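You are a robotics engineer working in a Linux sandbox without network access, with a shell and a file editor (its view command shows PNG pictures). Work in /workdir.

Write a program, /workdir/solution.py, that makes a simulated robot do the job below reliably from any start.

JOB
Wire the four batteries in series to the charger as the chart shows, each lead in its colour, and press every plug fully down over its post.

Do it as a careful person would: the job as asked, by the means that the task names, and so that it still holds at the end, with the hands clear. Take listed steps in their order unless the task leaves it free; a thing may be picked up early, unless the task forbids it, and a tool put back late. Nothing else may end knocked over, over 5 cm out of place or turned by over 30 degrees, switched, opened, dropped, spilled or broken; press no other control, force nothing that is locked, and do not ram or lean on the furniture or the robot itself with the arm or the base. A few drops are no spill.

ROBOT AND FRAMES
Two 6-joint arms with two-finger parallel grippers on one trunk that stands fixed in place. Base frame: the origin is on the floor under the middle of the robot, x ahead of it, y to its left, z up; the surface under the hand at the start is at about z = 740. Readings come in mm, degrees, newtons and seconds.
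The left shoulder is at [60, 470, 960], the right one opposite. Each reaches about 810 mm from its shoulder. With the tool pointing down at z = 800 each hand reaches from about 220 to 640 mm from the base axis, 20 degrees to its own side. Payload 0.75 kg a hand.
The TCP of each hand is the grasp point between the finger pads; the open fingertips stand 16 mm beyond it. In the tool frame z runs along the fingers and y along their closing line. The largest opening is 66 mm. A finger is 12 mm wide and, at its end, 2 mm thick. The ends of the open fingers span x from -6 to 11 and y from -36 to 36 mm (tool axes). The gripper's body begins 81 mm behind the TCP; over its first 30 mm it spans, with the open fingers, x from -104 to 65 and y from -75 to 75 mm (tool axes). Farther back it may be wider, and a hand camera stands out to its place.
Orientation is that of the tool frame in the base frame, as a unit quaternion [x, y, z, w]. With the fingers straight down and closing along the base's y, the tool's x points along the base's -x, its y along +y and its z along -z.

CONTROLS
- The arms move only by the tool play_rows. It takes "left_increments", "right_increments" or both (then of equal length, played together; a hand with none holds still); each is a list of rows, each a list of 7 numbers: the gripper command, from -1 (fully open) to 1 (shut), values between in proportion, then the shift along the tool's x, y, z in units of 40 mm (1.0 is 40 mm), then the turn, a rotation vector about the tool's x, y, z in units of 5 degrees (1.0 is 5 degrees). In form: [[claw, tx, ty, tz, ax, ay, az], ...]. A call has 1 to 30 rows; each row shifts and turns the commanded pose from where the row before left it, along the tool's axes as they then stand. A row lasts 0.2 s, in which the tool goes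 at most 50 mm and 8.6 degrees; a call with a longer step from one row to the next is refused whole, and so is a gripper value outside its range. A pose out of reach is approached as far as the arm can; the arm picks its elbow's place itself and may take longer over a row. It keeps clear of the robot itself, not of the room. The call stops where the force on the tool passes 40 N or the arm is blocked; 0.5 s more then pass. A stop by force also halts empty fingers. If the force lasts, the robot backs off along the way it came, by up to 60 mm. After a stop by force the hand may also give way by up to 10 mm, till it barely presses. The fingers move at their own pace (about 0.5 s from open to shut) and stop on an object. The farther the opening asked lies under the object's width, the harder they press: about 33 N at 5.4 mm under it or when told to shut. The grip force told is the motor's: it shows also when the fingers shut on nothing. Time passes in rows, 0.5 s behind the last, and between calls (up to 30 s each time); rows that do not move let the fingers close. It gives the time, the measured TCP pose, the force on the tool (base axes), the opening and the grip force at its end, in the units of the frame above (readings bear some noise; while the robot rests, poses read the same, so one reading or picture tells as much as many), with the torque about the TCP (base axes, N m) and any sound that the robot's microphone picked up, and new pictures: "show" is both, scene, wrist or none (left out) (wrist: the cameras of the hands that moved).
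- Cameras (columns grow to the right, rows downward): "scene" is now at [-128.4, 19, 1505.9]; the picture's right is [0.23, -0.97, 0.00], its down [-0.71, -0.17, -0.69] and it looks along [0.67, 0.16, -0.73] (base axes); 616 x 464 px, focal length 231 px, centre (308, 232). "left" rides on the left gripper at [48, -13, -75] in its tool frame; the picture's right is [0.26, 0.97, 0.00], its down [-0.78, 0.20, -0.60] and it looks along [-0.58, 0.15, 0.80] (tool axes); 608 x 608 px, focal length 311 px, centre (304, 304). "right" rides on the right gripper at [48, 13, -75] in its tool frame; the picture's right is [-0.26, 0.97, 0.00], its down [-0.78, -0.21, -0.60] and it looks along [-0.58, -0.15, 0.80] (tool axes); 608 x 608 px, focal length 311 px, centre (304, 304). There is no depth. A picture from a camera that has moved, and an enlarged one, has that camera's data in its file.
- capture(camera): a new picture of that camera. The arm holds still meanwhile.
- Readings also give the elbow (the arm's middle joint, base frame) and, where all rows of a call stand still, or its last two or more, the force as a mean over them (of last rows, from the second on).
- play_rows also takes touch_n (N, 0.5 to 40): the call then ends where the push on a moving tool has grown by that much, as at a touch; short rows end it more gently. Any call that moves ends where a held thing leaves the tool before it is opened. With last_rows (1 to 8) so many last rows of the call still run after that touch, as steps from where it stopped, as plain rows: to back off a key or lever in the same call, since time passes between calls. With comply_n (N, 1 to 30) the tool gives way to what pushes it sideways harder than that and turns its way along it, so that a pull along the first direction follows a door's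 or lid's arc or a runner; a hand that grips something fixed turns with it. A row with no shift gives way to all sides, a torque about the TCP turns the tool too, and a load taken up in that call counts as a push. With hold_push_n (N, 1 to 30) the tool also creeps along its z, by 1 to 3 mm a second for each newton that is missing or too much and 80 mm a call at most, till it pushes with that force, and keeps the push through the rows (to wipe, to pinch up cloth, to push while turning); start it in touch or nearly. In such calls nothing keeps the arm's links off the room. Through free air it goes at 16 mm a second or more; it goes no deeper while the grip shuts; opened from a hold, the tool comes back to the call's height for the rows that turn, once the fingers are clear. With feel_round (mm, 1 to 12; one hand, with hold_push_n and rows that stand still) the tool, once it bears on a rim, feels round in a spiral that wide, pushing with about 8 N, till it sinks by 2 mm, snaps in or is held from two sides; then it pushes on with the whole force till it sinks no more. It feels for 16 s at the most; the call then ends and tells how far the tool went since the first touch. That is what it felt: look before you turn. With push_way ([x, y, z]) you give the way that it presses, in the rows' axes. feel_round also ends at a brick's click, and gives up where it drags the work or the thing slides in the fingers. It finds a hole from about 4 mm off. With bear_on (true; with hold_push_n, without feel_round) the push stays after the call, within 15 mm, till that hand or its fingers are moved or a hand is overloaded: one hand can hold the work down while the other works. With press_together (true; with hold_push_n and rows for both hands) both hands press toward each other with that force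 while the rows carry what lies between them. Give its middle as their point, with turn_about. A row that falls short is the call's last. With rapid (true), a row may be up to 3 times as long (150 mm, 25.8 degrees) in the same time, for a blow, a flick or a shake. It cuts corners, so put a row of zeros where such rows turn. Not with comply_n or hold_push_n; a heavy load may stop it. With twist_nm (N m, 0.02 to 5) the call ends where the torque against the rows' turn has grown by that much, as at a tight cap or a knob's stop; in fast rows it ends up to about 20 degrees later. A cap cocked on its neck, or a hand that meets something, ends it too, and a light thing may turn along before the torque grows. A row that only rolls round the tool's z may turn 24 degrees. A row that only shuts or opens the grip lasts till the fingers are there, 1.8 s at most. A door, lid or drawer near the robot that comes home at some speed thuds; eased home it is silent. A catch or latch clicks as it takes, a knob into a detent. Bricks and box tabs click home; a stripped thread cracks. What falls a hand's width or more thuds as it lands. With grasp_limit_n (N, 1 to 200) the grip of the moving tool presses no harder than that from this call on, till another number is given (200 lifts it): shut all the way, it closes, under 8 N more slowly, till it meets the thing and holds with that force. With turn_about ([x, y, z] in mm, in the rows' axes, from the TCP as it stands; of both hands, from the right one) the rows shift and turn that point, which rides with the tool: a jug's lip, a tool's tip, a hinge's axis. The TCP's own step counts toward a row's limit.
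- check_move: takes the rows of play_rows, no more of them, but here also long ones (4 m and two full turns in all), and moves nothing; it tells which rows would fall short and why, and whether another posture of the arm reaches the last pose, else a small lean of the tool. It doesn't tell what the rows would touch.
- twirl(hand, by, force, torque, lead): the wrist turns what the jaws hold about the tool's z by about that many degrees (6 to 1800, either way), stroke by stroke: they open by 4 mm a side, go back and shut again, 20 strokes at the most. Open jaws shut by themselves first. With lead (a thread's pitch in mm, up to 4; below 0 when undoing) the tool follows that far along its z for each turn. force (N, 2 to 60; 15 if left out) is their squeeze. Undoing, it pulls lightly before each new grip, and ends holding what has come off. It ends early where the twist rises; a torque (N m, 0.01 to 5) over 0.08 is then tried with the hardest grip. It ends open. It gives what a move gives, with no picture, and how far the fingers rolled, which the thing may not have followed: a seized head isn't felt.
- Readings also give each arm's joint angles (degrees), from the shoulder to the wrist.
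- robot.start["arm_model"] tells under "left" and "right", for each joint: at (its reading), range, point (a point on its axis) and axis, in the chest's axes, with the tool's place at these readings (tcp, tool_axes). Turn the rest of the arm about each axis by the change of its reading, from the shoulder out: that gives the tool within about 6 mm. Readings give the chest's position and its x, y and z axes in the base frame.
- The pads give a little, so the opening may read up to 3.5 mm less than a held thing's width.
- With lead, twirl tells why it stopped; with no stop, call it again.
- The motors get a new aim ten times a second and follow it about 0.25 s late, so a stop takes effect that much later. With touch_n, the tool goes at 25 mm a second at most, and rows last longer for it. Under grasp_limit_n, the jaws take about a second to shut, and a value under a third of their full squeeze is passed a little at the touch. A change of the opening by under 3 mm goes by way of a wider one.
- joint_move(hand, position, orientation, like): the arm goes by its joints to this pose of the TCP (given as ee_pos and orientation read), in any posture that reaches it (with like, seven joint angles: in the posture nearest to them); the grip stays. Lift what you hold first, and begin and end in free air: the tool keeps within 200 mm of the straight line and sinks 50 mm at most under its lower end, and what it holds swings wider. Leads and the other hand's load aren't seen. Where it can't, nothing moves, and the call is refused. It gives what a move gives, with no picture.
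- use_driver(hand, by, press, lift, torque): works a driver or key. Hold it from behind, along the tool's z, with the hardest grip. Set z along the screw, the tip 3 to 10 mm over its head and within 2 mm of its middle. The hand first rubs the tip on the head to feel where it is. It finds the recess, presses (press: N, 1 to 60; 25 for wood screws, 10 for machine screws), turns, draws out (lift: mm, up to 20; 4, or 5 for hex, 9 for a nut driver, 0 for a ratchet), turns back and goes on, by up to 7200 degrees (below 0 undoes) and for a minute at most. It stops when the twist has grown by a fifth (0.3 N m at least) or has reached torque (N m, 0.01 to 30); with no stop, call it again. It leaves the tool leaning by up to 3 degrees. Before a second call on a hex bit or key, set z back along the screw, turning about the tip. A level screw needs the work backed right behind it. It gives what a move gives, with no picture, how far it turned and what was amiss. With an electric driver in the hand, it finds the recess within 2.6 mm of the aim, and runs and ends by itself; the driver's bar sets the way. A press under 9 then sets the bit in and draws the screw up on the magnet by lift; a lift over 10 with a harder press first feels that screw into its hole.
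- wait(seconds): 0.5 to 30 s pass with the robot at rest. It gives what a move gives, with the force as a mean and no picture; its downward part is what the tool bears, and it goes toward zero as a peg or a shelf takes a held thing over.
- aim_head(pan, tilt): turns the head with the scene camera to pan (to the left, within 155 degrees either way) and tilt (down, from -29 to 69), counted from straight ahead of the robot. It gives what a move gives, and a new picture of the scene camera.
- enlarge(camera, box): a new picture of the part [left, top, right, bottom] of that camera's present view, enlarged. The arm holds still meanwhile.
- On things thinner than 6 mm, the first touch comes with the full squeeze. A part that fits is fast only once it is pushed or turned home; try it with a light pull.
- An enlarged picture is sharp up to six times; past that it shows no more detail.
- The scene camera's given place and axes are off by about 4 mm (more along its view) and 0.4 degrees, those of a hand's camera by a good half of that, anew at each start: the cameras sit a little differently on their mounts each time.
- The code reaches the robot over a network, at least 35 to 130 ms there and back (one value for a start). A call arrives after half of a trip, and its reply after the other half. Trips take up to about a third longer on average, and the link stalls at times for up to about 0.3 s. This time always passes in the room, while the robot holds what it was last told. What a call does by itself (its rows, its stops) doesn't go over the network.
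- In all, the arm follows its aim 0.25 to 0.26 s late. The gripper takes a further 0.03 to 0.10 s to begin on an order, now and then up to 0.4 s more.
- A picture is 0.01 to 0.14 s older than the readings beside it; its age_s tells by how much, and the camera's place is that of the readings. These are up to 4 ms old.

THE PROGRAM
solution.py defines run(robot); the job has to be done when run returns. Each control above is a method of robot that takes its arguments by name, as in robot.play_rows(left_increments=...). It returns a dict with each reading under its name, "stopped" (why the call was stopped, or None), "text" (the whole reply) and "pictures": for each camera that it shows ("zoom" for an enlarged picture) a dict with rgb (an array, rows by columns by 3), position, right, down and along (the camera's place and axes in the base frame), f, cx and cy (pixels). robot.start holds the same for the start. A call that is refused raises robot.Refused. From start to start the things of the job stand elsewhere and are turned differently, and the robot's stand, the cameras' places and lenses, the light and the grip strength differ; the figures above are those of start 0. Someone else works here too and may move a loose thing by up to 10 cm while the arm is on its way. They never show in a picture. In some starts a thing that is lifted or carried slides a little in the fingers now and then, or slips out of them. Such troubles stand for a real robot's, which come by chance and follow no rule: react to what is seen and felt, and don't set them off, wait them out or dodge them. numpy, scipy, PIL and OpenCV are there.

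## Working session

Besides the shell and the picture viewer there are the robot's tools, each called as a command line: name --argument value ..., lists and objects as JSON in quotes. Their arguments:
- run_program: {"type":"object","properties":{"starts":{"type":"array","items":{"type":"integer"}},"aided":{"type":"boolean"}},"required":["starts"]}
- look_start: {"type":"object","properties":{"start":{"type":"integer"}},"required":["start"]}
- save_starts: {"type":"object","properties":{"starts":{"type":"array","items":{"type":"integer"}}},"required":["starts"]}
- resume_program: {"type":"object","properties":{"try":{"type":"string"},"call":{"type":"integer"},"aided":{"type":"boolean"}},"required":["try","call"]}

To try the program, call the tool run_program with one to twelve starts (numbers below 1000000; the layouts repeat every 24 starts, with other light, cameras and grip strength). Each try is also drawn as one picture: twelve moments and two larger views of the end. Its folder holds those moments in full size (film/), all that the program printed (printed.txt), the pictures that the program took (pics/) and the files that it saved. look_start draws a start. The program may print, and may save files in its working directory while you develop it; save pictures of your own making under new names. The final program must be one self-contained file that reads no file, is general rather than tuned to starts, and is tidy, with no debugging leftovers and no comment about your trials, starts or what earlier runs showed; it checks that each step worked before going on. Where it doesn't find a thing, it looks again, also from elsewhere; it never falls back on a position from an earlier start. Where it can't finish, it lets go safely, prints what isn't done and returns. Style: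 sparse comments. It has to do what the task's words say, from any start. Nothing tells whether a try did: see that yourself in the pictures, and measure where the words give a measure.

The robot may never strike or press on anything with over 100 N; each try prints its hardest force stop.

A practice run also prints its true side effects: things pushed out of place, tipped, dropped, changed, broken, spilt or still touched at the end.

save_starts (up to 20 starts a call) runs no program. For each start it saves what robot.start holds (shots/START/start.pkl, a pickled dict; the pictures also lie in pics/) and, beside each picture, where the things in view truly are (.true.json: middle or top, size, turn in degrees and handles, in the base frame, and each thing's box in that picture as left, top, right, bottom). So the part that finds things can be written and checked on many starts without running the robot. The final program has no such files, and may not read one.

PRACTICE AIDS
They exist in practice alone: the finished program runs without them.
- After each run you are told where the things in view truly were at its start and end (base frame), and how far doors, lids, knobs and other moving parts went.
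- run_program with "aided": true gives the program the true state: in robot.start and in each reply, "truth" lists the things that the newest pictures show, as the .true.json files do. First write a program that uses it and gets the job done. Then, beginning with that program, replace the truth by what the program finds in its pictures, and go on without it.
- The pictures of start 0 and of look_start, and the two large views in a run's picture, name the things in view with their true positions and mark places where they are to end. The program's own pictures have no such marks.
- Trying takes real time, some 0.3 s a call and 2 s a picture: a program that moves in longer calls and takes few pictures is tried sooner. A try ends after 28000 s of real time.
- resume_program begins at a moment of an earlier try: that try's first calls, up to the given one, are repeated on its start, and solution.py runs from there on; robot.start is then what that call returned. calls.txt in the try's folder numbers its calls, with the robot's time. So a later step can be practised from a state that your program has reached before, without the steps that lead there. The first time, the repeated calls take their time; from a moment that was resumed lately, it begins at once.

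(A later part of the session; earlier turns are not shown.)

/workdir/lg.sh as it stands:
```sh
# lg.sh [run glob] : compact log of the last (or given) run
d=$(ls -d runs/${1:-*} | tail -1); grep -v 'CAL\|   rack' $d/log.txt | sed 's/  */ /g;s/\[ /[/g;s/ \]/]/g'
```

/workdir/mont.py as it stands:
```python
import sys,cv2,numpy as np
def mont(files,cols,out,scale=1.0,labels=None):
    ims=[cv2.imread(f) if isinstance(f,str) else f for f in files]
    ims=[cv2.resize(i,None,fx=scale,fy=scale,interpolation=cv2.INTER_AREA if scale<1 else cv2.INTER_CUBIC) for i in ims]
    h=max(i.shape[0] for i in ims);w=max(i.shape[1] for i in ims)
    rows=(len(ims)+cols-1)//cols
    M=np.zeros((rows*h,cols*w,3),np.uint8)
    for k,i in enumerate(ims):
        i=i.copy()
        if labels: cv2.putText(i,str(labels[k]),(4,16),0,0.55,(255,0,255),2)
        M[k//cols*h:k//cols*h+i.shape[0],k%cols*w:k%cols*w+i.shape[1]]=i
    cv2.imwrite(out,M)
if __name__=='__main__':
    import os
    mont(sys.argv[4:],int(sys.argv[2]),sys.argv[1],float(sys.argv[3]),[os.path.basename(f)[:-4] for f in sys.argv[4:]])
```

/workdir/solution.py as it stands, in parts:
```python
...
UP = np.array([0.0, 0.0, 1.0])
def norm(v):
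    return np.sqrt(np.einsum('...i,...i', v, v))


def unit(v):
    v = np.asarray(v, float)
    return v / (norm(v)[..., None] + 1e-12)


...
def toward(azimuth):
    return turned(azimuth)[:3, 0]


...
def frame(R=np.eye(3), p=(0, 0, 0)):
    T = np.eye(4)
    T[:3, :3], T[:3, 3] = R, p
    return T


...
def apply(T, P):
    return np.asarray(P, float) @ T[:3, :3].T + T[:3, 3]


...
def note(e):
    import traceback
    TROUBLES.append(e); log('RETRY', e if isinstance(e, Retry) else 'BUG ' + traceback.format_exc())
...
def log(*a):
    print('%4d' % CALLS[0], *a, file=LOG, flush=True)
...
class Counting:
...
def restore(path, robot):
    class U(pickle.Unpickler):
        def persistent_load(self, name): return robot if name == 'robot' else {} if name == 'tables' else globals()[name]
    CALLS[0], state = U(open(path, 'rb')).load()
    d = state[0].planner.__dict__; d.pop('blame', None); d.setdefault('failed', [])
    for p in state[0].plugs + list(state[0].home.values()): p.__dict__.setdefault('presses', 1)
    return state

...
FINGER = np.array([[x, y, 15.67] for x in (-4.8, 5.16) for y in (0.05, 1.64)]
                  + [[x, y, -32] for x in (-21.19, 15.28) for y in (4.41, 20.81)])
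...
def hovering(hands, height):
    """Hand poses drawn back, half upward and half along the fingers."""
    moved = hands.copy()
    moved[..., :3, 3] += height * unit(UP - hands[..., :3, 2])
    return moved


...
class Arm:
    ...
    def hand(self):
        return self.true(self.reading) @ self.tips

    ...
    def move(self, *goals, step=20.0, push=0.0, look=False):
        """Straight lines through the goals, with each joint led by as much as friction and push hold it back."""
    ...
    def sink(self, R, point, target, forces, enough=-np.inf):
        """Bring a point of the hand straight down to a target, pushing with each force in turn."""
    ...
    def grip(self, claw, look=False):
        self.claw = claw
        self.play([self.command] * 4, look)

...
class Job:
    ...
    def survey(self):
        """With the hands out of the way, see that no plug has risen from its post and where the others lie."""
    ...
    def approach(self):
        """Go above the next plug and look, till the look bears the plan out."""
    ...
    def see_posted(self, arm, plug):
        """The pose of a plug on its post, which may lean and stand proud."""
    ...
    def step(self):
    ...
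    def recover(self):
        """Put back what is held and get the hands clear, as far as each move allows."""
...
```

```bash
cd /workdir; p=runs/043_start27/pics; python3 - <<'E'
import cv2,numpy as np
from mont import mont
p='runs/043_start27/pics/'
ims=[cv2.imread(p+n+'.png') for n in ('121_right','126_right','446_left','451_left')]
ims=[np.clip((i/255.)**0.6*255,0,255).astype(np.uint8)[150:450,150:450] for i in ims]
z=np.hstack([cv2.imread(p+'%d_zoom.png'%k) for k in (508,509,510)])
print(z.shape)
mont(ims,4,'viz/a.png',1.3)
a=cv2.imread('viz/a.png'); z=z[:z.shape[0]//2, z.shape[1]//5:-z.shape[1]//5]; z=cv2.resize(z,(a.shape[1],int(z.shape[0]*a.shape[1]/z.shape[1])),interpolation=cv2.INTER_CUBIC)
cv2.imwrite('viz/a.png',np.vstack([a,z]))
E
```

```text
(464, 1848, 3)
```

View /workdir/viz/a.png

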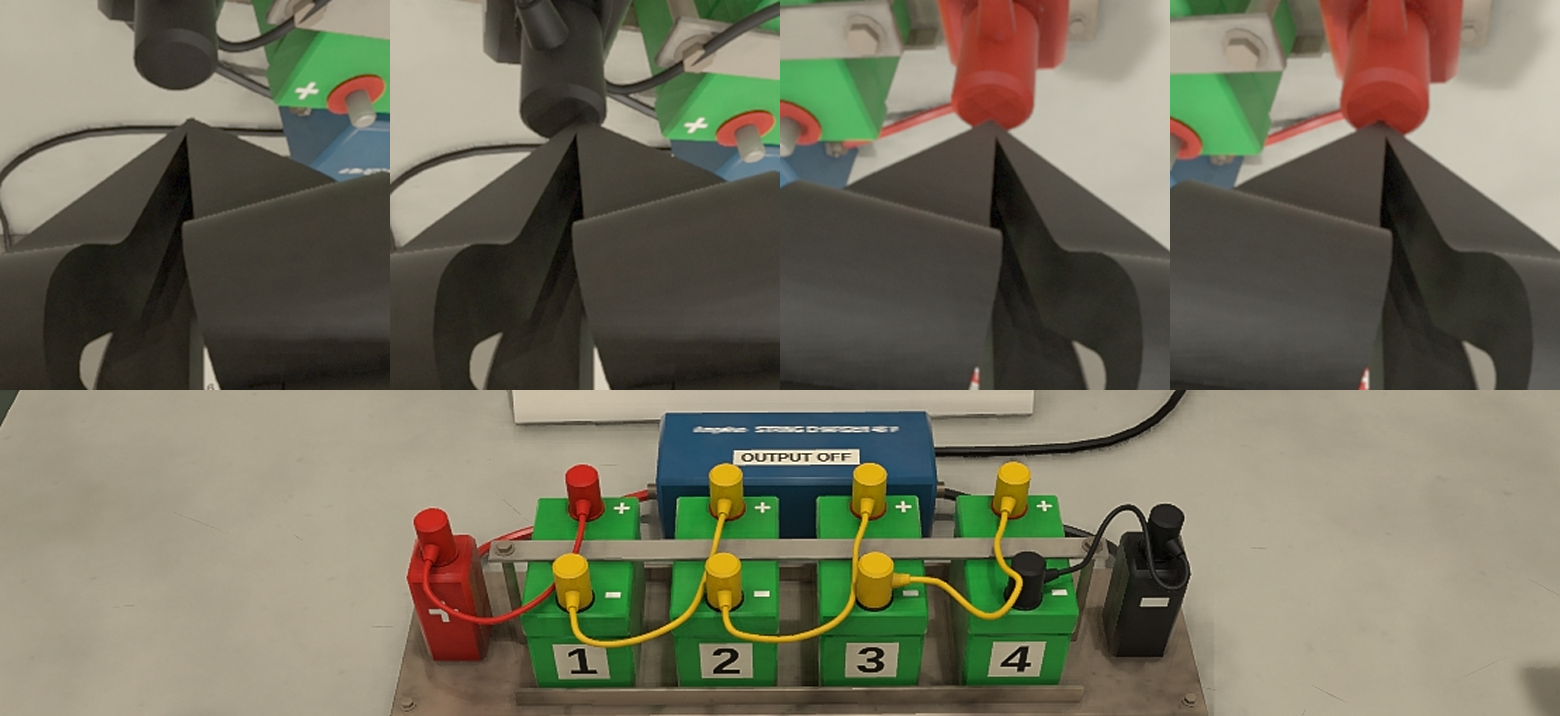

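```bash
cd /workdir; for d in runs/036* runs/038_start10[58] runs/038_start118 runs/043*; do echo -n "$d: "; grep -h " proud " $d/log.txt | tail -10 | sed 's/charger /C/;s/\([1-4]\) \([+-]\)/\1\2/' | awk '{printf "%s %s | ", $3, $4}'; echo; done; sh lg.sh 043_start27 | grep "proud" | awk '$1==94||$1==140||$1==178'; for d in runs/036* runs/038* runs/043*; do echo -n "$d: "; sed 's/\[ */[/g;s/  */ /g;s/ \]/]/g' $d/log.txt | awk '/posted/{n=$3 $4} / press /{printf "%s %s ", n, $5}'; echo; done
```

```text
runs/036_start56: C- -1.6 | 4- -1.3 | 3- -1.5 | 4+ -1.5 | 2- -1.4 | 3+ -1.0 | 1- -0.2 | 2+ -1.0 | C+ -1.4 | 1+ -1.7 | 
runs/036_start58: 4- -1.2 | C- -1.3 | 3- -1.0 | 4+ -1.3 | 2- -1.0 | 3+ -0.9 | 1- -1.0 | 2+ -0.9 | C+ -1.2 | 1+ -1.4 | 
runs/036_start86: 4- -1.0 | C- -1.3 | 3- -1.2 | 4+ -1.4 | 2- -1.2 | 3+ -1.0 | 1- -1.1 | 2+ -1.1 | C+ -1.3 | 1+ -1.4 | 
runs/036_start89: 1- -1.0 | 2+ -1.0 | 4- -0.8 | C- -1.2 | 3- -0.9 | 4+ -1.6 | 2- -0.8 | 3+ -0.9 | 1- -1.0 | 2+ -1.0 | 
runs/038_start105: 4- -1.3 | C- -1.6 | 3- -1.2 | 4+ -1.6 | 2- -1.2 | 3+ -0.9 | 1- -1.1 | 2+ -1.0 | C+ -1.3 | 1+ -1.5 | 
runs/038_start108: 4- -1.1 | C- -1.5 | 3- -1.0 | 4+ -1.2 | 2- -1.1 | 3+ -0.9 | 1- -0.9 | 2+ -1.0 | C+ -1.5 | 1+ -1.6 | 
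runs/038_start118: C- -1.7 | 4- -1.4 | 3- -1.3 | 4+ -1.8 | 2- -1.1 | 3+ -0.8 | 1- -1.4 | 2+ -1.0 | C+ -1.5 | 1+ -0.8 | 
runs/043_start24: 4- -1.1 | C- -1.1 | 3- -0.8 | 4+ -1.2 | 2- -1.1 | 3+ -1.0 | 1- -1.0 | 2+ -0.9 | C+ -1.1 | 1+ -1.3 | 
runs/043_start27: 4- -1.1 | C- -0.2 | 3- -1.1 | 4+ -1.5 | 2- -1.1 | 3+ -1.0 | 1- -1.2 | 2+ -1.1 | C+ -0.8 | 1+ -1.3 | 
runs/043_start293: 4- -1.1 | C- -1.6 | 3- -1.3 | 4+ -1.6 | 2- -1.1 | 3+ -1.0 | 1- -1.2 | 2+ -1.1 | C+ -1.5 | 1+ -1.7 | 
runs/043_start41: 4- -1.2 | C- -1.4 | 3- -1.1 | 4+ -1.2 | 2- -0.8 | 3+ -1.0 | 1- -1.1 | 2+ -0.9 | C+ -1.4 | 1+ -1.5 | 
runs/043_start67: C- -1.3 | 4- -1.2 | 3- -0.9 | 4+ -1.4 | 2- -0.8 | 3+ -1.1 | 1- -0.7 | 2+ -1.0 | C+ -0.8 | 1+ -1.3 | 
 94 proud 4 - -1.1 [-0.6 -0.1 -0.6] [20.7 38.] core 0.99
 94 proud charger - 1.2 [0.2 -1.4 0.7] [19.7 38.] core 1.00
 140 proud 4 - -1.1 [-0.6 -0.2 -0.6] [20.7 38.] core 1.00
 140 proud charger - 1.3 [0.2 -1.4 0.7] [19.4 38.] core 1.00
 140 proud 3 - -0.8 [-0.4 -0.3 -0.4] [32.4 41.] core 1.00
 178 proud 4 - -1.1 [-0.7 -0.3 -0.5] [17.3 38.] core 0.66
 178 proud charger - -0.2 [-0.3 -0.5 -0.1] [19.5 38.] core 1.00
 178 proud 3 - -0.7 [-0.4 -0.2 -0.4] [33.3 41.] core 1.00
 178 proud 4 + -1.5 [-0.5 0. -1.] [23. 33.] core 1.00
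runs/036_start56: charger- 0.1] 4- 0.3] 3- -0.4] 4+ 0.7] 2- -1.1] 3+ 0.2] 1- -1.8] 2+ 0.1] charger+ -0.6] 1+ 0.5] 
runs/036_start58: 4- -1.7] charger- 0.4] 3- -0.2] 4+ -0.] 2- 0.5] 3+ 0.6] 1- 0.] 2+ 0.2] charger+ 0.5] 1+ 0.4] 
runs/036_start86: 4- -0.6] charger- 0.3] 3- -0.] 4+ -0.1] 2- -0.3] 3+ 0.3] 1- -0.2] 2+ 0.] charger+ -0.1] 1+ 0.2] 
runs/036_start89: 4- -0.6] charger- 0.1] 3- -0.6] 4+ -0.1] 2- -0.1] 3+ 0.2] 1- 0.1] 2+ 0.1] 
runs/038_start100: 4- -0.5] charger- 0.3] 3- 0.1] 4+ 1.3] 2- -0.7] 3+ 0.1] 1- 0.] 
runs/038_start101: 4- -3.5] 4- -3.5] 4- -3.5] 4- -3.9] 4- -3.5] 4- -2.9] 4- -3.] 4- -3.] 4- -3.1] 4- -3.2] 4- -3.4] 4- -2.2] 4- -3.7] 4- -3.8] 4- -3.8] 4- -2.7] charger- -3.] 3- -0.3] 4+ -0.1] 2- -0.2] 3+ -0.] 1- 0.2] 1- -0.5] 1- -0.2] 1- -0.6] 1- -0.6] 1- -0.5] 1- -0.6] 1- -0.4] 1- -0.6] 1- -0.2] 1- -1.2] 1- -1.6] 
runs/038_start102: charger- -0.3] 4- -0.2] 3- -1.2] 4+ 0.8] 
runs/038_start103: 4- -0.1] 4- -0.6] 
runs/038_start105: 4- -0.9] charger- 0.2] 3- -0.8] 4+ 0.8] 2- -0.4] 3+ -0.6] 1- -0.1] 2+ 0.2] charger+ 0.2] 1+ 0.3] 
runs/038_start107: 4- 0.7] charger- 0.6] 3- -1.2] 4+ -0.2] 
runs/038_start108: 4- -0.5] charger- 0.3] 3- -0.8] 3- -0.7] 4+ 0.1] 2- -0.] 3+ 1.] 1- 0.1] 2+ 0.2] charger+ -0.8] 1+ 0.7] 
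runs/038_start109: 4- -1.] charger- 0.] 3- -0.5] 4+ 0.4] 2- -0.3] 3+ -0.1] 1- 0.2] 2+ 0.3] charger+ 0.7] 
runs/038_start111: 4- -0.2] charger- 1.4] 3- -0.6] 4+ -0.1] 
runs/038_start113: 4- -0.7] charger- 0.3] 3- -0.] 4+ 1.1] 
runs/038_start117: 4- -0.5] charger- -0.1] 3- -1.1] 4+ 0.9] 2- -0.3] 3+ -0.1] 1- -0.] 2+ 0.1] 
runs/038_start118: charger- -0.1] 4- 0.] 3- -2.5] 4+ 0.1] 2- -0.2] 3+ -0.2] 1- 0.] 2+ 0.2] charger+ 0.4] 1+ 0.2] 
runs/043_start24: 4- 0.3] charger- 0.6] 3- -1.1] 3- -0.5] 3- 0.2] 4+ 0.3] 2- 0.] 3+ 0.1] 1- -0.2] 2+ 0.2] charger+ 0.1] 1+ 0.3] 
runs/043_start27: 4- -0.9] charger- 0.7] charger- 1.6] 3- -0.3] 4+ 0.3] 2- 0.2] 3+ 0.4] 1- 0.] 1- 0.2] 2+ 0.1] charger+ 1.6] 1+ 0.7] 
runs/043_start293: 4- -0.6] charger- 0.] 3- -2.] 4+ -0.2] 2- -0.5] 3+ -0.4] 1- -0.2] 2+ 0.1] charger+ -0.1] 1+ 0.3] 
runs/043_start41: 4- -0.3] charger- 0.2] 3- -0.3] 4+ -4.1] 2- -0.1] 3+ -0.2] 1- 0.1] 2+ 0.] charger+ 0.] 1+ 0.9] 
runs/043_start67: charger- -0.2] 4- 0.] 3- -0.4] 4+ 1.] 2- -0.3] 3+ -0.1] 1- 0.1] 2+ 0.3] charger+ 0.2] 1+ 0.9] 
```

```bash
cd /workdir; cp solution.py ok_043.py; cat > expG.py <<'E'

def run(robot):
    robot = Counting(robot)
    job = Job(robot)
    def truth(arm, plug):
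        th = arm.reply.get('truth') or []
        th = th['things'] if isinstance(th, dict) else th
        return [(x['tilt'], x['centre'][2], x['foot_top_z']) for x in th if x['name'] == plug.colour + ' plug' and norm(x['centre'] - plug.at) < 30]
    normal = job.press
    count = [0]
    def press(arm, plug):
        normal(arm, plug)
        R = arm.hand[:3, :3]
        tip = FINGER[0 if R[2, 0] > 0 else 2] * [1, 0, 1]
        top = plug.at + 15 * UP
        def look(tag):
            arm.move(arm.hand)
            arm.move(frame(R, top + 14 * UP - R @ tip), step=10, look=True)
            seen = job.see_posted(arm, plug)
            log('EXP', plug.post, tag, truth(arm, plug), 'lean', seen[:2, 2] * 57.3, 'off', seen[:3, 3] - plug.at)
            return seen
        def push(a, b, forces=(5, 12, 20)):
            for _ in range(3):
                arm.move(frame(R, top + a + 3 * UP - R @ tip), step=4)
                if norm((apply(arm.hand, tip) - top - a)[:2]) < 2: break
            arm.sink(R, tip, top + a, forces[:1], -5)
            arm.sink(R, tip, top + b, forces[1:], -5)
            return 'from %s to %s' % (a[:2], (apply(arm.hand, tip) - top))
        seen = look('normal')
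        for k in range(4):
            count[0] += 1
            d = toward(count[0] * 100)
            seen = look('tilted ' + push(6 * d, 11 * d))
            l = seen[:3, 2] * [1, 1, 0]
            how = ('centre', 'high', 'pull', 'both')[k]
            a, b = {'centre': (0 * l, 0 * l), 'high': (-4 * unit(l), -4 * unit(l)), 'pull': (30 * l, 0 * l), 'both': (0 * l, -30 * l)}[how]
            seen = look(how + ' ' + push(a, b))
        arm.move(hovering(arm.hand, 30), step=15)
    job.press = press
    for _ in range(3):
        job.plan = None
        try:
            job.survey()
            job.step()
        except Exception as e:
            note(e); job.recover()
    job.survey()
E
cat ok_043.py expG.py > solution.py
```

```text
(no output)
```

run_program --starts '[22,12]' --aided true

```text
start 22: the program ran to its end; ended at 203 s after 59 calls; force stops 0; side effects: none; picture: runs/044_start22/film.png
truly, at the start (base frame, mm): red lead middle [485.0, 298.0, 746.0]; red plug middle [516.0, 399.0, 755.0], turned -110.0 degrees; red plug middle [444.0, 201.0, 755.0], turned 70.0 degrees; yellow lead middle [378.0, 176.0, 746.0]; yellow plug middle [373.0, 281.0, 755.0], turned -85.0 degrees; yellow plug middle [391.0, 71.0, 755.0], turned 95.0 degrees; yellow lead middle [436.0, 36.0, 746.0]; yellow plug middle [440.0, 142.0, 755.0], turned -94.0 degrees; yellow plug middle [424.0, -69.0, 755.0], turned 86.0 degrees; yellow lead middle [324.0, -188.0, 746.0]; yellow plug middle [347.0, -85.0, 755.0], turned -100.0 degrees; yellow plug middle [311.0, -293.0, 755.0], turned 80.0 degrees; black lead middle [414.0, -266.0, 746.0]; black plug middle [394.0, -163.0, 755.0], turned -82.0 degrees; black plug middle [425.0, -372.0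, 755.0], turned 98.0 degrees
truly, at the end (base frame, mm): red lead middle [485.0, 298.0, 746.0]; red plug middle [516.0, 399.0, 755.0], turned -110.0 degrees; red plug middle [444.0, 201.0, 755.0], turned 70.0 degrees; yellow lead middle [378.0, 176.0, 746.0]; yellow plug middle [373.0, 281.0, 755.0], turned -85.0 degrees; yellow plug middle [391.0, 71.0, 755.0], turned 95.0 degrees; yellow lead middle [436.0, 36.0, 746.0]; yellow plug middle [440.0, 142.0, 755.0], turned -94.0 degrees; yellow plug middle [424.0, -69.0, 755.0], turned 86.0 degrees; yellow lead middle [324.0, -188.0, 746.0]; yellow plug middle [347.0, -85.0, 755.0], turned -100.0 degrees; yellow plug middle [311.0, -293.0, 755.0], turned 80.0 degrees; black lead middle [415.0, -321.0, 792.0]; black plug middle [409.0, -242.0, 755.0], turned -60.0 degrees; black plug middle [436.0, -394.0, 755.0], turned 62.0 degrees

start 12: the program ran to its end; ended at 199 s after 59 calls; force stops 0; side effects: none; picture: runs/044_start12/film.png
truly, at the start (base frame, mm): red lead middle [395.0, 267.0, 746.0]; red plug middle [355.0, 365.0, 755.0], turned -70.0 degrees; red plug middle [426.0, 166.0, 755.0], turned 110.0 degrees; yellow lead middle [327.0, 115.0, 746.0]; yellow plug middle [312.0, 219.0, 755.0], turned -80.0 degrees; yellow plug middle [350.0, 12.0, 755.0], turned 100.0 degrees; yellow lead middle [433.0, -6.0, 746.0]; yellow plug middle [446.0, 99.0, 755.0], turned -99.0 degrees; yellow plug middle [413.0, -110.0, 755.0], turned 81.0 degrees; yellow lead middle [346.0, -151.0, 746.0]; yellow plug middle [361.0, -47.0, 755.0], turned -96.0 degrees; yellow plug middle [340.0, -257.0, 755.0], turned 84.0 degrees; black lead middle [390.0, -270.0, 746.0]; black plug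 middle [423.0, -170.0, 755.0], turned -111.0 degrees; black plug middle [348.0, -367.0, 755.0], turned 69.0 degrees
truly, at the end (base frame, mm): red lead middle [395.0, 267.0, 746.0]; red plug middle [355.0, 365.0, 755.0], turned -70.0 degrees; red plug middle [426.0, 166.0, 755.0], turned 110.0 degrees; yellow lead middle [327.0, 115.0, 746.0]; yellow plug middle [312.0, 219.0, 755.0], turned -80.0 degrees; yellow plug middle [350.0, 12.0, 755.0], turned 100.0 degrees; yellow lead middle [433.0, -6.0, 746.0]; yellow plug middle [446.0, 99.0, 755.0], turned -99.0 degrees; yellow plug middle [413.0, -110.0, 755.0], turned 81.0 degrees; yellow lead middle [346.0, -151.0, 746.0]; yellow plug middle [361.0, -47.0, 755.0], turned -96.0 degrees; yellow plug middle [340.0, -257.0, 755.0], turned 84.0 degrees; black lead middle [376.0, -307.0, 785.0]; black plug middle [390.0, -216.0, 755.0], turned -66.0 degrees; black plug middle [356.0, -381.0, 756.0], turned 14.0 degrees
```

```bash
cd /workdir; sh lg.sh 044_start22 | cut -c1-220 | head -60
```

```text
 0 tips left [-0.8 -0.3 3.3] [[250.2 387.]]
 0 tips right [4.5 -1.5 1.9] [[250.6 406.]]
 6 survey r[521 398]0.79/4~0.9 r[445 192]0.78/3~0.9 y[426 -77]0.80/2~0.9 y[350 -84]0.79/2~0.9 y[394 63]0.79/2~0.9 y[376 282]0.79/2~0.9 y[443 142]0.79/3~0.9 y[313 -300]0.78/2~0.9 b[427 -379]0.74/3~0.8 b[395 -162]0.73/3~0.
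 6 route room 65 n 68
 6 PLAN right black p[426.8 -378.7 755.6] tilt 3 boot 95/-2 -> 4 - boot -90 lay -135 cost 4.4 grip az 180 tilt 30 [29. 44. 99. -35. 53. 145.]
 8 inspect 0.76 p[426.1 -376.3 750.7] tilt 1 boot 100/1 off [-0.7 2.4 -4.9]
 8 route room 67 n 67
 9 near 28 66/94 p[426.8 -378.7 755.2] tilt 1 boot 100/1 miss [-6. 1.9 -28.5]
 10 near 0 74/111 p[426.8 -378.7 755.2] tilt 1 boot 101/-1 miss [1.2 -2.5 1.8]
 11 width 20.8
 12 held [1.1 -0.1 7.4] [-24.8 -0.5 -51.7] 0.79 
 12 adapt 0 0.0
 15 RETRY BUG Traceback (most recent call last):
 File "solution.py", line 1912, in run
 job.step()
 ~~~~~~~~^^
 File "solution.py", line 1821, in step
 checkpoint('mount', self, plan)
 ~~~~~~~~~~^^^^^^^^^^^^^^^^^^^^^
 File "solution.py", line 318, in checkpoint
 ~~~~~~~~~^^^^^^^^^^^^^^^^^^^
AttributeError: Can't get local object 'run.<locals>.press'

 25 survey r[445 192]0.78/3~0.9 r[521 398]0.78/5~0.9 y[394 63]0.79/2~0.9 y[443 142]0.79/3~0.9 y[376 282]0.79/3~0.9 y[426 -77]0.79/3~0.9 y[350 -84]0.79/2~0.9 y[313 -300]0.78/2~0.9 b[446 -387]0.68/90~0.8 b[425 -175]0.58/90
 25 route room 52 n 58
 25 PLAN right black p[446.4 -387.2 751.] tilt 90 boot 58/2 -> charger - boot 160 lay -155 cost 8.2 grip az -90 tilt 50 [-1. 63. 66. 24. 84. 24.]
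 26 inspect 0.68 p[441.1 -387.4 747.9] tilt 90 boot 58/2 off [-5.3 -0.3 -3.1]
 27 near 28 66/99 p[446.4 -387.2 751.] tilt 89 boot 59/2 miss [8.1 0.8 -27.5]
 28 near 0 80/127 p[446.4 -387.2 751.] tilt 88 boot 59/3 miss [-0.5 0.1 0.]
 29 width 20.5
 30 held [8.7 0.2 18.] [-43.6 0.1 -37.2] 0.77 
 30 adapt 0 0.0
 33 RETRY BUG Traceback (most recent call last):
 File "solution.py", line 1912, in run
 job.step()
 ~~~~~~~~^^
 File "solution.py", line 1821, in step
 checkpoint('mount', self, plan)
 ~~~~~~~~~~^^^^^^^^^^^^^^^^^^^^^
 File "solution.py", line 318, in checkpoint
 ~~~~~~~~~^^^^^^^^^^^^^^^^^^^
AttributeError: Can't get local object 'run.<locals>.press'

 42 survey r[445 192]0.78/3~0.9 r[521 398]0.78/5~0.9 y[426 -77]0.80/2~0.9 y[394 63]0.79/2~0.9 y[350 -84]0.79/2~0.9 y[443 142]0.79/3~0.9 y[376 282]0.78/3~0.9 y[313 -300]0.78/2~0.9 b[447 -389]0.70/90~0.8 b[423 -185]0.65/90
 42 route room 53 n 56
 42 PLAN right black p[447.3 -388.8 751.] tilt 90 boot 59/31 -> charger - boot 170 lay -145 cost 9.8 grip az -120 tilt 50 [-1. 63. 65. 23. 86. 25.]
 43 inspect 0.70 p[442.3 -389.2 747.5] tilt 93 boot 58/24 off [-5. -0.5 -3.5]
 43 route room 55 n 56
 44 near 28 66/99 p[447.3 -388.8 751.7] tilt 91 boot 58/23 miss [6.1 1.1 -25.6]
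 45 near 0 82/129 p[447.3 -388.8 751.7] tilt 91 boot 58/22 miss [-0.9 -1.3 0.1]
 46 width 20.0
 47 held [10.7 -0.2 17.] [-47.3 1.4 -32.3] 0.68 
 47 adapt 0 0.0
 50 RETRY BUG Traceback (most recent call last):
 File "solution.py", line 1912, in run
 job.step()
 ~~~~~~~~^^
 File "solution.py", line 1821, in step
 checkpoint('mount', self, plan)
 ~~~~~~~~~~^^^^^^^^^^^^^^^^^^^^^
```

```bash
cd /workdir; sed -i '1a def checkpoint(*a): pass' expG.py; cat ok_043.py expG.py > solution.py; python3 -c "import solution"
```

```text
(no output)
```

run_program --starts '[22,12]' --aided true

```text
start 22: the program ran to its end; ended at 415 s after 257 calls; force stops 0; side effects: none; picture: runs/045_start22/film.png
truly, at the start (base frame, mm): red lead middle [485.0, 298.0, 746.0]; red plug middle [516.0, 399.0, 755.0], turned -110.0 degrees; red plug middle [444.0, 201.0, 755.0], turned 70.0 degrees; yellow lead middle [378.0, 176.0, 746.0]; yellow plug middle [373.0, 281.0, 755.0], turned -85.0 degrees; yellow plug middle [391.0, 71.0, 755.0], turned 95.0 degrees; yellow lead middle [436.0, 36.0, 746.0]; yellow plug middle [440.0, 142.0, 755.0], turned -94.0 degrees; yellow plug middle [424.0, -69.0, 755.0], turned 86.0 degrees; yellow lead middle [324.0, -188.0, 746.0]; yellow plug middle [347.0, -85.0, 755.0], turned -100.0 degrees; yellow plug middle [311.0, -293.0, 755.0], turned 80.0 degrees; black lead middle [414.0, -266.0, 746.0]; black plug middle [394.0, -163.0, 755.0], turned -82.0 degrees; black plug middle [425.0, -372.0, 755.0], turned 98.0 degrees
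truly, at the end (base frame, mm): red lead middle [485.0, 298.0, 746.0]; red plug middle [516.0, 399.0, 755.0], turned -110.0 degrees; red plug middle [444.0, 201.0, 755.0], turned 70.0 degrees; yellow lead middle [378.0, 176.0, 746.0]; yellow plug middle [373.0, 281.0, 755.0], turned -85.0 degrees; yellow plug middle [391.0, 71.0, 755.0], turned 95.0 degrees; yellow lead middle [436.0, 36.0, 746.0]; yellow plug middle [440.0, 142.0, 755.0], turned -94.0 degrees; yellow plug middle [424.0, -69.0, 755.0], turned 86.0 degrees; yellow lead middle [478.0, -139.0, 801.0]; yellow plug middle [401.0, -165.0, 753.0], turned -24.0 degrees; yellow plug middle [512.0, -62.0, 850.0], turned -104.0 degrees; black lead middle [530.0, -214.0, 839.0]; black plug middle [552.0, -242.0, 850.0], turned 136.0 degrees; black plug middle [513.0, -157.0, 850.0], turned -90.0 degrees

start 12: the program ran to its end; ended at 404 s after 259 calls; force stops 0; side effects: none; picture: runs/045_start12/film.png
truly, at the start (base frame, mm): red lead middle [395.0, 267.0, 746.0]; red plug middle [355.0, 365.0, 755.0], turned -70.0 degrees; red plug middle [426.0, 166.0, 755.0], turned 110.0 degrees; yellow lead middle [327.0, 115.0, 746.0]; yellow plug middle [312.0, 219.0, 755.0], turned -80.0 degrees; yellow plug middle [350.0, 12.0, 755.0], turned 100.0 degrees; yellow lead middle [433.0, -6.0, 746.0]; yellow plug middle [446.0, 99.0, 755.0], turned -99.0 degrees; yellow plug middle [413.0, -110.0, 755.0], turned 81.0 degrees; yellow lead middle [346.0, -151.0, 746.0]; yellow plug middle [361.0, -47.0, 755.0], turned -96.0 degrees; yellow plug middle [340.0, -257.0, 755.0], turned 84.0 degrees; black lead middle [390.0, -270.0, 746.0]; black plug middle [423.0, -170.0, 755.0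], turned -111.0 degrees; black plug middle [348.0, -367.0, 755.0], turned 69.0 degrees
truly, at the end (base frame, mm): red lead middle [395.0, 267.0, 746.0]; red plug middle [355.0, 365.0, 755.0], turned -70.0 degrees; red plug middle [426.0, 166.0, 755.0], turned 110.0 degrees; yellow lead middle [327.0, 115.0, 746.0]; yellow plug middle [312.0, 219.0, 755.0], turned -80.0 degrees; yellow plug middle [350.0, 12.0, 755.0], turned 100.0 degrees; yellow lead middle [433.0, -6.0, 746.0]; yellow plug middle [446.0, 99.0, 755.0], turned -99.0 degrees; yellow plug middle [413.0, -110.0, 755.0], turned 81.0 degrees; yellow lead middle [466.0, -143.0, 820.0]; yellow plug middle [415.0, -187.0, 756.0], turned -172.0 degrees; yellow plug middle [513.0, -62.0, 850.0], turned -92.0 degrees; black lead middle [528.0, -203.0, 820.0]; black plug middle [551.0, -242.0, 850.0], turned 141.0 degrees; black plug middle [514.0, -157.0, 850.0], turned -79.0 degrees
```

```bash
cd /workdir; for s in 22 12; do sh lg.sh 045_start$s | grep -E "EXP|RETRY|proud|PLAN" | cut -c1-200; done
```

```text
 6 PLAN right black p[427. -378.9 755.7] tilt 4 boot 95/-2 -> 4 - boot -90 lay -135 cost 4.4 grip az 180 tilt 30 [29. 45. 99. -35. 53. 145.]
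 36 EXP 4 - normal [(1, 850.0, [835.0, 866.0])] lean [-1.3 2.6] off [0.1 0.9 -3.2]
 42 EXP 4 - tilted from [-1. 5.9] to [0.2 5.1 -2.] [(0, 850.0, [835.0, 865.0])] lean [-0.6 4.3] off [0.4 0.8 -4.6]
 48 EXP 4 - centre from [-0. 0.] to [-0.6 -1.4 -3.5] [(0, 850.0, [835.0, 865.0])] lean [-0.7 1.4] off [0.3 1.2 -3.1]
 53 EXP 4 - tilted from [-5.6 -2.1] to [-13.9 -9.5 -6.5] [(1, 850.0, [835.0, 865.0])] lean [-1.6 3.] off [0. 0.6 -3.8]
 59 EXP 4 - high from [1.9 -3.5] to [0.8 -4.5 -2.9] [(1, 850.0, [835.0, 865.0])] lean [-0.8 1.6] off [0.5 1.2 -3.4]
 65 EXP 4 - tilted from [3. -5.2] to [1.1 -7.7 -2.3] [(1, 850.0, [835.0, 865.0])] lean [-0.9 2.2] off [0.5 0.8 -4.7]
 71 EXP 4 - pull from [-0.4 1.2] to [-2.7 0.1 -3.7] [(0, 850.0, [835.0, 865.0])] lean [-0.5 2.1] off [0.3 1. -2.9]
 77 EXP 4 - tilted from [4.6 3.9] to [4.2 3.9 -2.4] [(2, 850.0, [835.0, 866.0])] lean [0.4 4.6] off [0.7 1.2 -4.]
 83 EXP 4 - both from [0. 0.] to [-2. -3.9 -3.4] [(0, 850.0, [835.0, 865.0])] lean [-0.6 2.1] off [0.3 1.4 -3.5]
 88 proud 4 - -1.3 [-0.9 -0.1 -0.6] [21.6 41.] core 1.00
 88 PLAN right black p[422.6 -286.8 751.] tilt 90 boot -2/2 -> charger - boot 140 cost 3.9 grip az -90 tilt 50 [5. 44. 109. 71. 42. 40.]
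 116 EXP charger - normal [(0, 850.0, [835.0, 865.0])] lean [-3. -2.2] off [1.6 1.7 -1.3]
 122 EXP charger - tilted from [-4.6 3.9] to [-8.7 4.3 0.2] [(0, 850.0, [835.0, 865.0])] lean [-2.7 -2.3] off [1.2 1. -1.2]
 128 EXP charger - centre from [-0. -0.] to [-1.2 -1.4 -0.5] [(0, 850.0, [835.0, 865.0])] lean [-3.8 -5.9] off [0.4 0.1 -0.8]
 133 EXP charger - tilted from [-3. -5.2] to [-11.7 -13.3 -7.1] [(1, 850.0, [835.0, 866.0])] lean [-2.6 -1.7] off [1.7 1.7 -1.2]
 139 EXP charger - high from [3.4 2.2] to [3.4 2.3 -0.5] [(0, 850.0, [835.0, 865.0])] lean [-3.9 -2.2] off [1.7 1.7 -1.5]
 147 EXP charger - tilted from [5.6 -2.1] to [9. -2.3 -0.4] [(0, 850.0, [835.0, 865.0])] lean [-2.7 -2.] off [1.5 1.5 -1.3]
 153 EXP charger - pull from [-1.4 -1.] to [-0.4 -0.5 -0.3] [(0, 850.0, [835.0, 865.0])] lean [-2.1 -4.9] off [-0.1 -0.3 -0.5]
 159 EXP charger - tilted from [1. 5.9] to [2.5 10. -0.3] [(0, 850.0, [835.0, 865.0])] lean [-3.3 -2.5] off [1.5 1.4 -1.3]
 165 EXP charger - both from [-0. -0.] to [1.4 -0.5 -0.2] [(0, 850.0, [835.0, 865.0])] lean [-2.6 -2.2] off [0.9 0.9 -1.]
 170 proud 4 - -1.4 [-0.9 -0.1 -0.6] [21.6 41.] core 1.00
 170 proud charger - -1.5 [-0.5 0.1 -1.1] [18.1 36.] core 1.00
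 170 PLAN right yellow p[312.9 -300.4 755.3] tilt 2 boot 77/-1 -> 3 - boot -100 lay -145 cost 4.9 grip az -170 tilt 25 [46. 39. 108. -20. 53. 158.]
 201 EXP 3 - normal [(0, 850.0, [835.0, 865.0])] lean [-0.6 -0.3] off [-0. -0.2 -1.3]
 207 EXP 3 - tilted from [-6. 0.] to [-20.5 -5.4 -24.3] [(3, 851.0, [835.0, 867.0])] lean [2.7 3.7] off [0.6 1.1 -2.1]
 213 EXP 3 - centre from [0. 0.] to [-0.9 -0.7 -3.] [(0, 850.0, [835.0, 865.0])] lean [-0.6 0.1] off [0. -0.2 -2.3]
 220 EXP 3 - tilted from [1. -5.9] to [-0.6 -10.5 -3.2] [(1, 850.0, [835.0, 865.0])] lean [-0.6 -0.4] off [0.1 0.1 -1.9]
 226 EXP 3 - high from [3.3 2.3] to [2.6 2.2 -2.4] [(0, 850.0, [835.0, 865.0])] lean [-0.5 0.1] off [0. -0. -1.5]
 233 EXP 3 - tilted from [5.6 2.1] to [7.8 1.7 -2.8] [(1, 850.0, [835.0, 866.0])] lean [0.4 0.2] off [0.1 -0.1 -1.2]
 239 EXP 3 - pull from [0.2 0.1] to [-2.7 -2.1 -2.1] [(0, 850.0, [835.0, 865.0])] lean [-0.1 0.8] off [0.1 0.2 -1.7]
 246 EXP 3 - tilted from [-3. 5.2] to [-2.4 4.7 -2.] [(0, 850.0, [835.0, 865.0])] lean [-0.9 0.2] off [-0.1 -0.3 -2.2]
 252 EXP 3 - both from [-0. 0.] to [0. -2.3 -2.5] [(0, 850.0, [835.0, 865.0])] lean [-0.8 0.5] off [-0.1 -0.2 -2.5]
 257 proud 4 - -1.4 [-0.9 -0.1 -0.6] [21.6 41.] core 1.00
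 257 proud charger - -1.5 [-0.5 0.1 -1.1] [18.1 36.] core 1.00
 257 proud 3 - -1.4 [-0.8 0. -0.7] [29.1 41.] core 1.00
 6 PLAN right black p[353. -367.8 755.2] tilt 1 boot 67/-0 -> 4 - boot -80 lay -125 cost 4.6 grip az -170 tilt 30 [32. 41. 106. -23. 57. 156.]
 37 EXP 4 - normal [(0, 850.0, [835.0, 865.0])] lean [-0.6 2.3] off [0. 0.5 -1.9]
 43 EXP 4 - tilted from [-1. 5.9] to [-0.8 5. -0.6] [(0, 850.0, [835.0, 865.0])] lean [-0.7 4.] off [0.1 0.5 -1.9]
 50 EXP 4 - centre from [-0. 0.] to [-0.5 0.2 -1.] [(0, 850.0, [835.0, 865.0])] lean [-0.6 3.4] off [0.1 0.3 -2.]
 56 EXP 4 - tilted from [-5.6 -2.1] to [-7.6 -6.1 -1.3] [(1, 850.0, [835.0, 865.0])] lean [-2.2 3.7] off [-0. 0.1 -1.7]
 63 EXP 4 - high from [2.1 -3.4] to [-0.5 -6.7 -1.6] [(0, 850.0, [835.0, 865.0])] lean [-0.9 3.7] off [0.3 0.2 -1.8]
 69 EXP 4 - tilted from [3. -5.2] to [1.9 -6.2 -1.1] [(0, 850.0, [835.0, 865.0])] lean [-0.3 3.6] off [0.2 0.3 -1.9]
 75 EXP 4 - pull from [-0.2 1.9] to [-1.1 1.4 -1.4] [(0, 850.0, [835.0, 865.0])] lean [-1.2 3.4] off [0.3 0.1 -1.7]
 81 EXP 4 - tilted from [4.6 3.9] to [6.3 3.8 -0.9] [(2, 850.0, [835.0, 866.0])] lean [0.3 4.7] off [0.5 0.4 -1.6]
 87 EXP 4 - both from [0. 0.] to [-1.8 -0.6 -0.7] [(0, 850.0, [835.0, 865.0])] lean [-1.4 3.6] off [0.2 0. -1.8]
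 93 proud 4 - -0.9 [-0.4 -0.3 -0.6] [22. 41.] core 0.97
 93 PLAN right black p[439.4 -292.4 751.] tilt 90 boot 13/-3 -> charger - boot 140 cost 3.9 grip az -90 tilt 50 [3. 51. 93. 51. 56. 48.]
 122 EXP charger - normal [(0, 850.0, [835.0, 865.0])] lean [-2.9 -2.1] off [1. 0.8 -1.1]
 127 EXP charger - tilted from [-4.6 3.9] to [-17.1 4.5 -7.2] [(0, 850.0, [835.0, 865.0])] lean [-3.4 -2.6] off [1.4 0.9 -1.3]
 133 EXP charger - centre from [-0. -0.] to [-2.1 -0.7 -0.4] [(0, 850.0, [835.0, 865.0])] lean [-2.7 -2.5] off [1.1 0.9 -1.3]
 138 EXP charger - tilted from [-3. -5.2] to [-12.9 -13. -8.1] [(0, 850.0, [835.0, 865.0])] lean [-3.6 -2.9] off [1.5 1. -1.4]
 144 EXP charger - high from [3.1 2.5] to [3.4 2.4 -0.6] [(0, 850.0, [835.0, 865.0])] lean [-3. -2.5] off [1.1 0.8 -1.2]
 150 EXP charger - tilted from [5.6 -2.1] to [8. -4.9 -0.4] [(0, 850.0, [835.0, 865.0])] lean [-2.2 -1.9] off [1.2 0.8 -1.1]
 156 EXP charger - pull from [-1.2 -1.] to [-0.2 -1.1 -0.3] [(0, 850.0, [835.0, 865.0])] lean [-3.7 -3.3] off [1.1 0.9 -1.3]
 162 EXP charger - tilted from [1. 5.9] to [2.6 9.3 -0.6] [(0, 850.0, [835.0, 865.0])] lean [-3.4 -3.2] off [1.3 1.1 -1.4]
 168 EXP charger - both from [-0. -0.] to [1.8 1.5 -0.6] [(0, 850.0, [835.0, 865.0])] lean [-3.5 -2.7] off [1.3 1. -1.4]
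 173 proud 4 - -1.0 [-0.4 -0.3 -0.7] [22.2 41.] core 0.97
 173 proud charger - -1.2 [-0.4 0. -0.8] [18.2 34.] core 0.99
 173 PLAN right yellow p[344.8 -257.8 755.1] tilt 1 boot 82/-0 -> 3 - boot -90 lay -135 cost 5.7 grip az 180 tilt 30 [46. 47. 92. -16. 67. 158.]
 206 EXP 3 - normal [(0, 850.0, [835.0, 865.0])] lean [-1. -0.4] off [0.5 0.1 -3.1]
 212 EXP 3 - tilted from [-6. 0.] to [-9.1 -5.8 -3.4] [(2, 850.0, [835.0, 866.0])] lean [-2.3 -0.7] off [0.4 0. -2.8]
 218 EXP 3 - centre from [-0. -0.] to [1.8 -4.7 -3.1] [(0, 850.0, [835.0, 865.0])] lean [-0.8 -0.2] off [0.7 0.2 -3.2]
 224 EXP 3 - tilted from [1. -5.9] to [-0.1 -14.4 -5.5] [(1, 850.0, [835.0, 865.0])] lean [0. 0.4] off [0.7 0.5 -2.7]
 230 EXP 3 - high from [-0.4 -4.] to [-0.2 -7. -3.1] [(1, 850.0, [835.0, 865.0])] lean [-1.5 -1.1] off [0.5 -0.2 -2.7]
 236 EXP 3 - tilted from [5.6 2.1] to [7.1 2. -3.1] [(2, 850.0, [835.0, 866.0])] lean [0.6 1.1] off [0.9 0.6 -2.9]
 242 EXP 3 - pull from [0.3 0.6] to [-1.6 -1.1 -3.] [(1, 850.0, [835.0, 865.0])] lean [-1. -0.5] off [0.6 0.3 -3.1]
 248 EXP 3 - tilted from [-3. 5.2] to [-3.1 3.5 -3.5] [(0, 850.0, [835.0, 865.0])] lean [-0.8 0.2] off [0.7 0.3 -3.2]
 254 EXP 3 - both from [-0. 0.] to [-1. -0.9 -3.6] [(0, 850.0, [835.0, 865.0])] lean [-1. -1.] off [0.6 -0. -2.7]
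 259 proud 4 - -0.9 [-0.3 -0.2 -0.8] [22.3 41.] core 0.97
 259 proud charger - -1.2 [-0.5 0.1 -0.8] [18.2 34.] core 0.99
 259 proud 3 - -1.2 [-0.6 -0. -0.7] [31.3 41.] core 1.00
```

```bash
cd /workdir; sh lg.sh 043_start27 | awk '($1>=68 && $1<=80) || ($1>=384&&$1<=394)' | grep -v "proud" | cut -c1-150; grep -n "RESUME" *.py | grep -v "^ok_\|solution\|exp_0" | head
```

```text
 68 held [2.6 -0.1 11.1] [-45.1 -1.9 -35.2] 0.81 
 68 adapt 0 0.2
 70 held [2.5 -0.1 11.2] [-44.9 -2.5 -35.5] 0.77 
 70 foot [0.9 -2.3 70.1] lean [0.1 -0.7] F [6.2 0.3 -0.3]
 71 held [2.4 -0.1 11.4] [-44.8 -2.3 -35.6] 0.67 
 71 foot [1. -1.3 29.1] lean [-0.5 0.1] F [0.8 -0.4 2.7]
 72 held [2.5 -0.1 11.3] [-44.8 -2.3 -35.6] 0.66 
 72 foot [-3.5 0.8 23.2] lean [0.3 0.4] F [-6.2 -2.2 3.]
 73 held [2.5 -0.1 11.3] [-44.8 -2.4 -35.6] 0.63 
 73 foot [-0.2 0.3 18.9] lean [0.3 0.] F [-4.8 -1.4 2.5]
 74 held [2.5 -0.1 11.3] [-47.6 -2.8 -31.7] 0.57 
 74 foot [1. 0.7 9.7] lean [0. 0.] F [-0.6 -0.6 5.1]
 75 sink 2 [0.7 0.8 7.4] [2.4 0.9 5.1]
 76 sink 4 [0.4 0.6 5.6] [4.2 2.1 6.1]
 77 sink 6 [-0.1 0.1 4.5] [2.6 1.8 9.1]
 78 sink 8 [0. -0.1 2.9] [-0.1 0.3 13.9]
 79 sink 10 [0.3 -0.3 2.] [0.5 0.1 18.3]
 385 held [-0.2 0.2 9.2] [-23.2 0.3 -52.4] 0.60 
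 385 foot [-18.6 3.4 38.] lean [-0.2 -0.3] F [0.7 -1.3 3.5]
 386 held [0. 0.1 9.] [-23.4 0.4 -52.3] 0.68 
 386 foot [-2.5 0.8 28.5] lean [0.6 0.2] F [-8. 4.3 -1.1]
 387 held [0.6 -0.1 8.5] [-20.4 -0.6 -53.6] 0.67 
 387 foot [0.4 1. 24.3] lean [-3.3 0.] F [-1. 0.1 2.8]
 388 held [0.5 -0.1 8.6] [-18.4 -1.4 -54.3] 0.60 
 388 foot [-0.8 0.9 17.4] lean [0.5 -0.2] F [-9. 3.5 -0.6]
 389 held [0.6 -0.1 8.5] [-19.6 -0. -53.8] 0.45 
 389 foot [0.4 -0.1 9.8] lean [-0.2 -0.] F [0.8 -1.2 5.2]
 390 sink 2 [0.3 0. 6.7] [-0.1 0.7 9.8]
 391 sink 4 [0.4 0. 6.3] [-2.9 1. 13.5]
 392 sink 6 [0.4 0.1 5.8] [1.4 -0.1 14.6]
 393 sink 8 [0.3 0.1 5.3] [-2.3 1. 16.1]
 394 sink 10 [0.2 0. 4.6] [-7.3 4.4 17.8]
dev.py:8:RESUME = None
job_v2.py:361:    if RESUME:
job_v2.py:362:        job, = restore(RESUME, robot)
job_v3.py:381:    if RESUME: job = restore(RESUME, robot)[0]  #dev
job_v4.py:397:    if RESUME: job = restore(RESUME, robot)[0]  #dev
```

```bash
cd /workdir; cat > expH.py <<'E'

def checkpoint(*a): pass
def run(robot):
    robot = Counting(robot)
    job = restore('/workdir/runs/043_start27/ck_0090_step.pkl', robot)[0]
    for arm in job.arms: arm.reply = robot.start
    def truth(arm, plug):
        th = arm.reply.get('truth') or []
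        th = th['things'] if isinstance(th, dict) else th
        return [(x['tilt'], x['centre'], x['foot_top_z']) for x in th if x['name'] == plug.colour + ' plug' and norm(x['centre'] - plug.at) < 30]
    job.survey()
    plug = job.home['charger -']; plug.firm = False
    plan = job.approach(); arm = plan.arm
    arm.grip(1)
    R = arm.hand[:3, :3]
    tip = FINGER[0 if R[2, 0] > 0 else 2] * [1, 0, 1]
    top = plug.at + 15 * UP
    def look(tag):
        arm.move(arm.hand)
        arm.move(frame(R, top + 14 * UP - R @ tip), step=10, look=True)
        seen = job.see_posted(arm, plug)
        log('EXP', plug.post, tag, truth(arm, plug), 'lean', seen[:2, 2] * 57.3, 'off', seen[:3, 3] - plug.at)
        return seen
    def push(a, forces=(5, 12, 20), r=0):
        for _ in range(3):
            arm.move(frame(R, top + a + 3 * UP - R @ tip), step=4)
            if norm((apply(arm.hand, tip) - top - a)[:2]) < 2: break
        arm.sink(R, tip, top + a, forces, -5)
        if r:
            z = apply(arm.hand, tip)[2]
            ring = [frame(R, np.append((top + a + r * toward(b))[:2], z) - R @ tip) for b in range(0, 720, 45)]
            arm.move(*ring, frame(R, np.append((top + a)[:2], z) - R @ tip), step=3, push=arm.push)
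        return 'from %s to %s F %s' % (a[:2], (apply(arm.hand, tip) - top), arm.force)
    look('before')
    z = np.zeros(3)
    look('centre ' + push(z))
    look('wiggle2 ' + push(z, (5, 12, 16), 2))
    look('centre ' + push(z))
    look('wiggle3 ' + push(z, (5, 12, 16), 3))
    look('centre ' + push(z))
    arm.move(hovering(arm.hand, 30), step=15)
    job.survey()
E
cat ok_043.py expH.py > solution.py
```

```text
(no output)
```

resume_program --try "043_start27" --call 90 --aided true

```text
start 27: the program crashed; ended at 201 s after 4 calls; force stops 0; side effects: none; picture: runs/046_start27/film.png
truly, at the start (base frame, mm): red lead middle [477.0, 270.0, 746.0]; red plug middle [520.0, 367.0, 755.0], turned -117.0 degrees; red plug middle [426.0, 178.0, 755.0], turned 63.0 degrees; yellow lead middle [313.0, 43.0, 746.0]; yellow plug middle [312.0, 149.0, 755.0], turned -87.0 degrees; yellow plug middle [322.0, -62.0, 755.0], turned 93.0 degrees; yellow lead middle [401.0, -15.0, 746.0]; yellow plug middle [378.0, 88.0, 755.0], turned -79.0 degrees; yellow plug middle [414.0, -120.0, 755.0], turned 99.0 degrees; yellow lead middle [389.0, -134.0, 746.0]; yellow plug middle [398.0, -29.0, 755.0], turned -90.0 degrees; yellow plug middle [389.0, -240.0, 755.0], turned 87.0 degrees; black lead middle [404.0, -279.0, 746.0]; black plug middle [409.0, -174.0, 755.0], turned -95.0 degrees; black plug middle [390.0, -384.0, 755.0], turned 85.0 degrees
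truly, at the end (base frame, mm): red lead middle [477.0, 270.0, 746.0]; red plug middle [520.0, 367.0, 755.0], turned -117.0 degrees; red plug middle [426.0, 178.0, 755.0], turned 63.0 degrees; yellow lead middle [313.0, 43.0, 746.0]; yellow plug middle [312.0, 149.0, 755.0], turned -87.0 degrees; yellow plug middle [322.0, -62.0, 755.0], turned 93.0 degrees; yellow lead middle [414.0, -6.0, 746.0]; yellow plug middle [378.0, 92.0, 755.0], turned -76.0 degrees; yellow plug middle [457.0, -99.0, 755.0], turned 111.0 degrees; yellow lead middle [358.0, -239.0, 748.0]; yellow plug middle [358.0, -344.0, 751.0], turned 70.0 degrees; yellow plug middle [370.0, -134.0, 751.0], turned -96.0 degrees; black lead middle [544.0, -243.0, 828.0]; black plug middle [515.0, -157.0, 850.0], turned -70.0 degrees; black plug middle [555.0, -286.0, 763.0], turned -178.0 degrees
Traceback (most recent call last):
  File "solution.py", line 1880, in run
    plug = job.home['charger -']; plug.firm = False
           ~~~~~~~~^^^^^^^^^^^^^
KeyError: 'charger -'
```

```bash
cd /workdir; sh lg.sh '046*' | grep -E "EXP|RETRY|proud|PLAN" | cut -c1-220
```

```text
 94 proud 4 - -5.3 [-2.6 1.1 -2.9] [19.8 38.] core 1.00
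```

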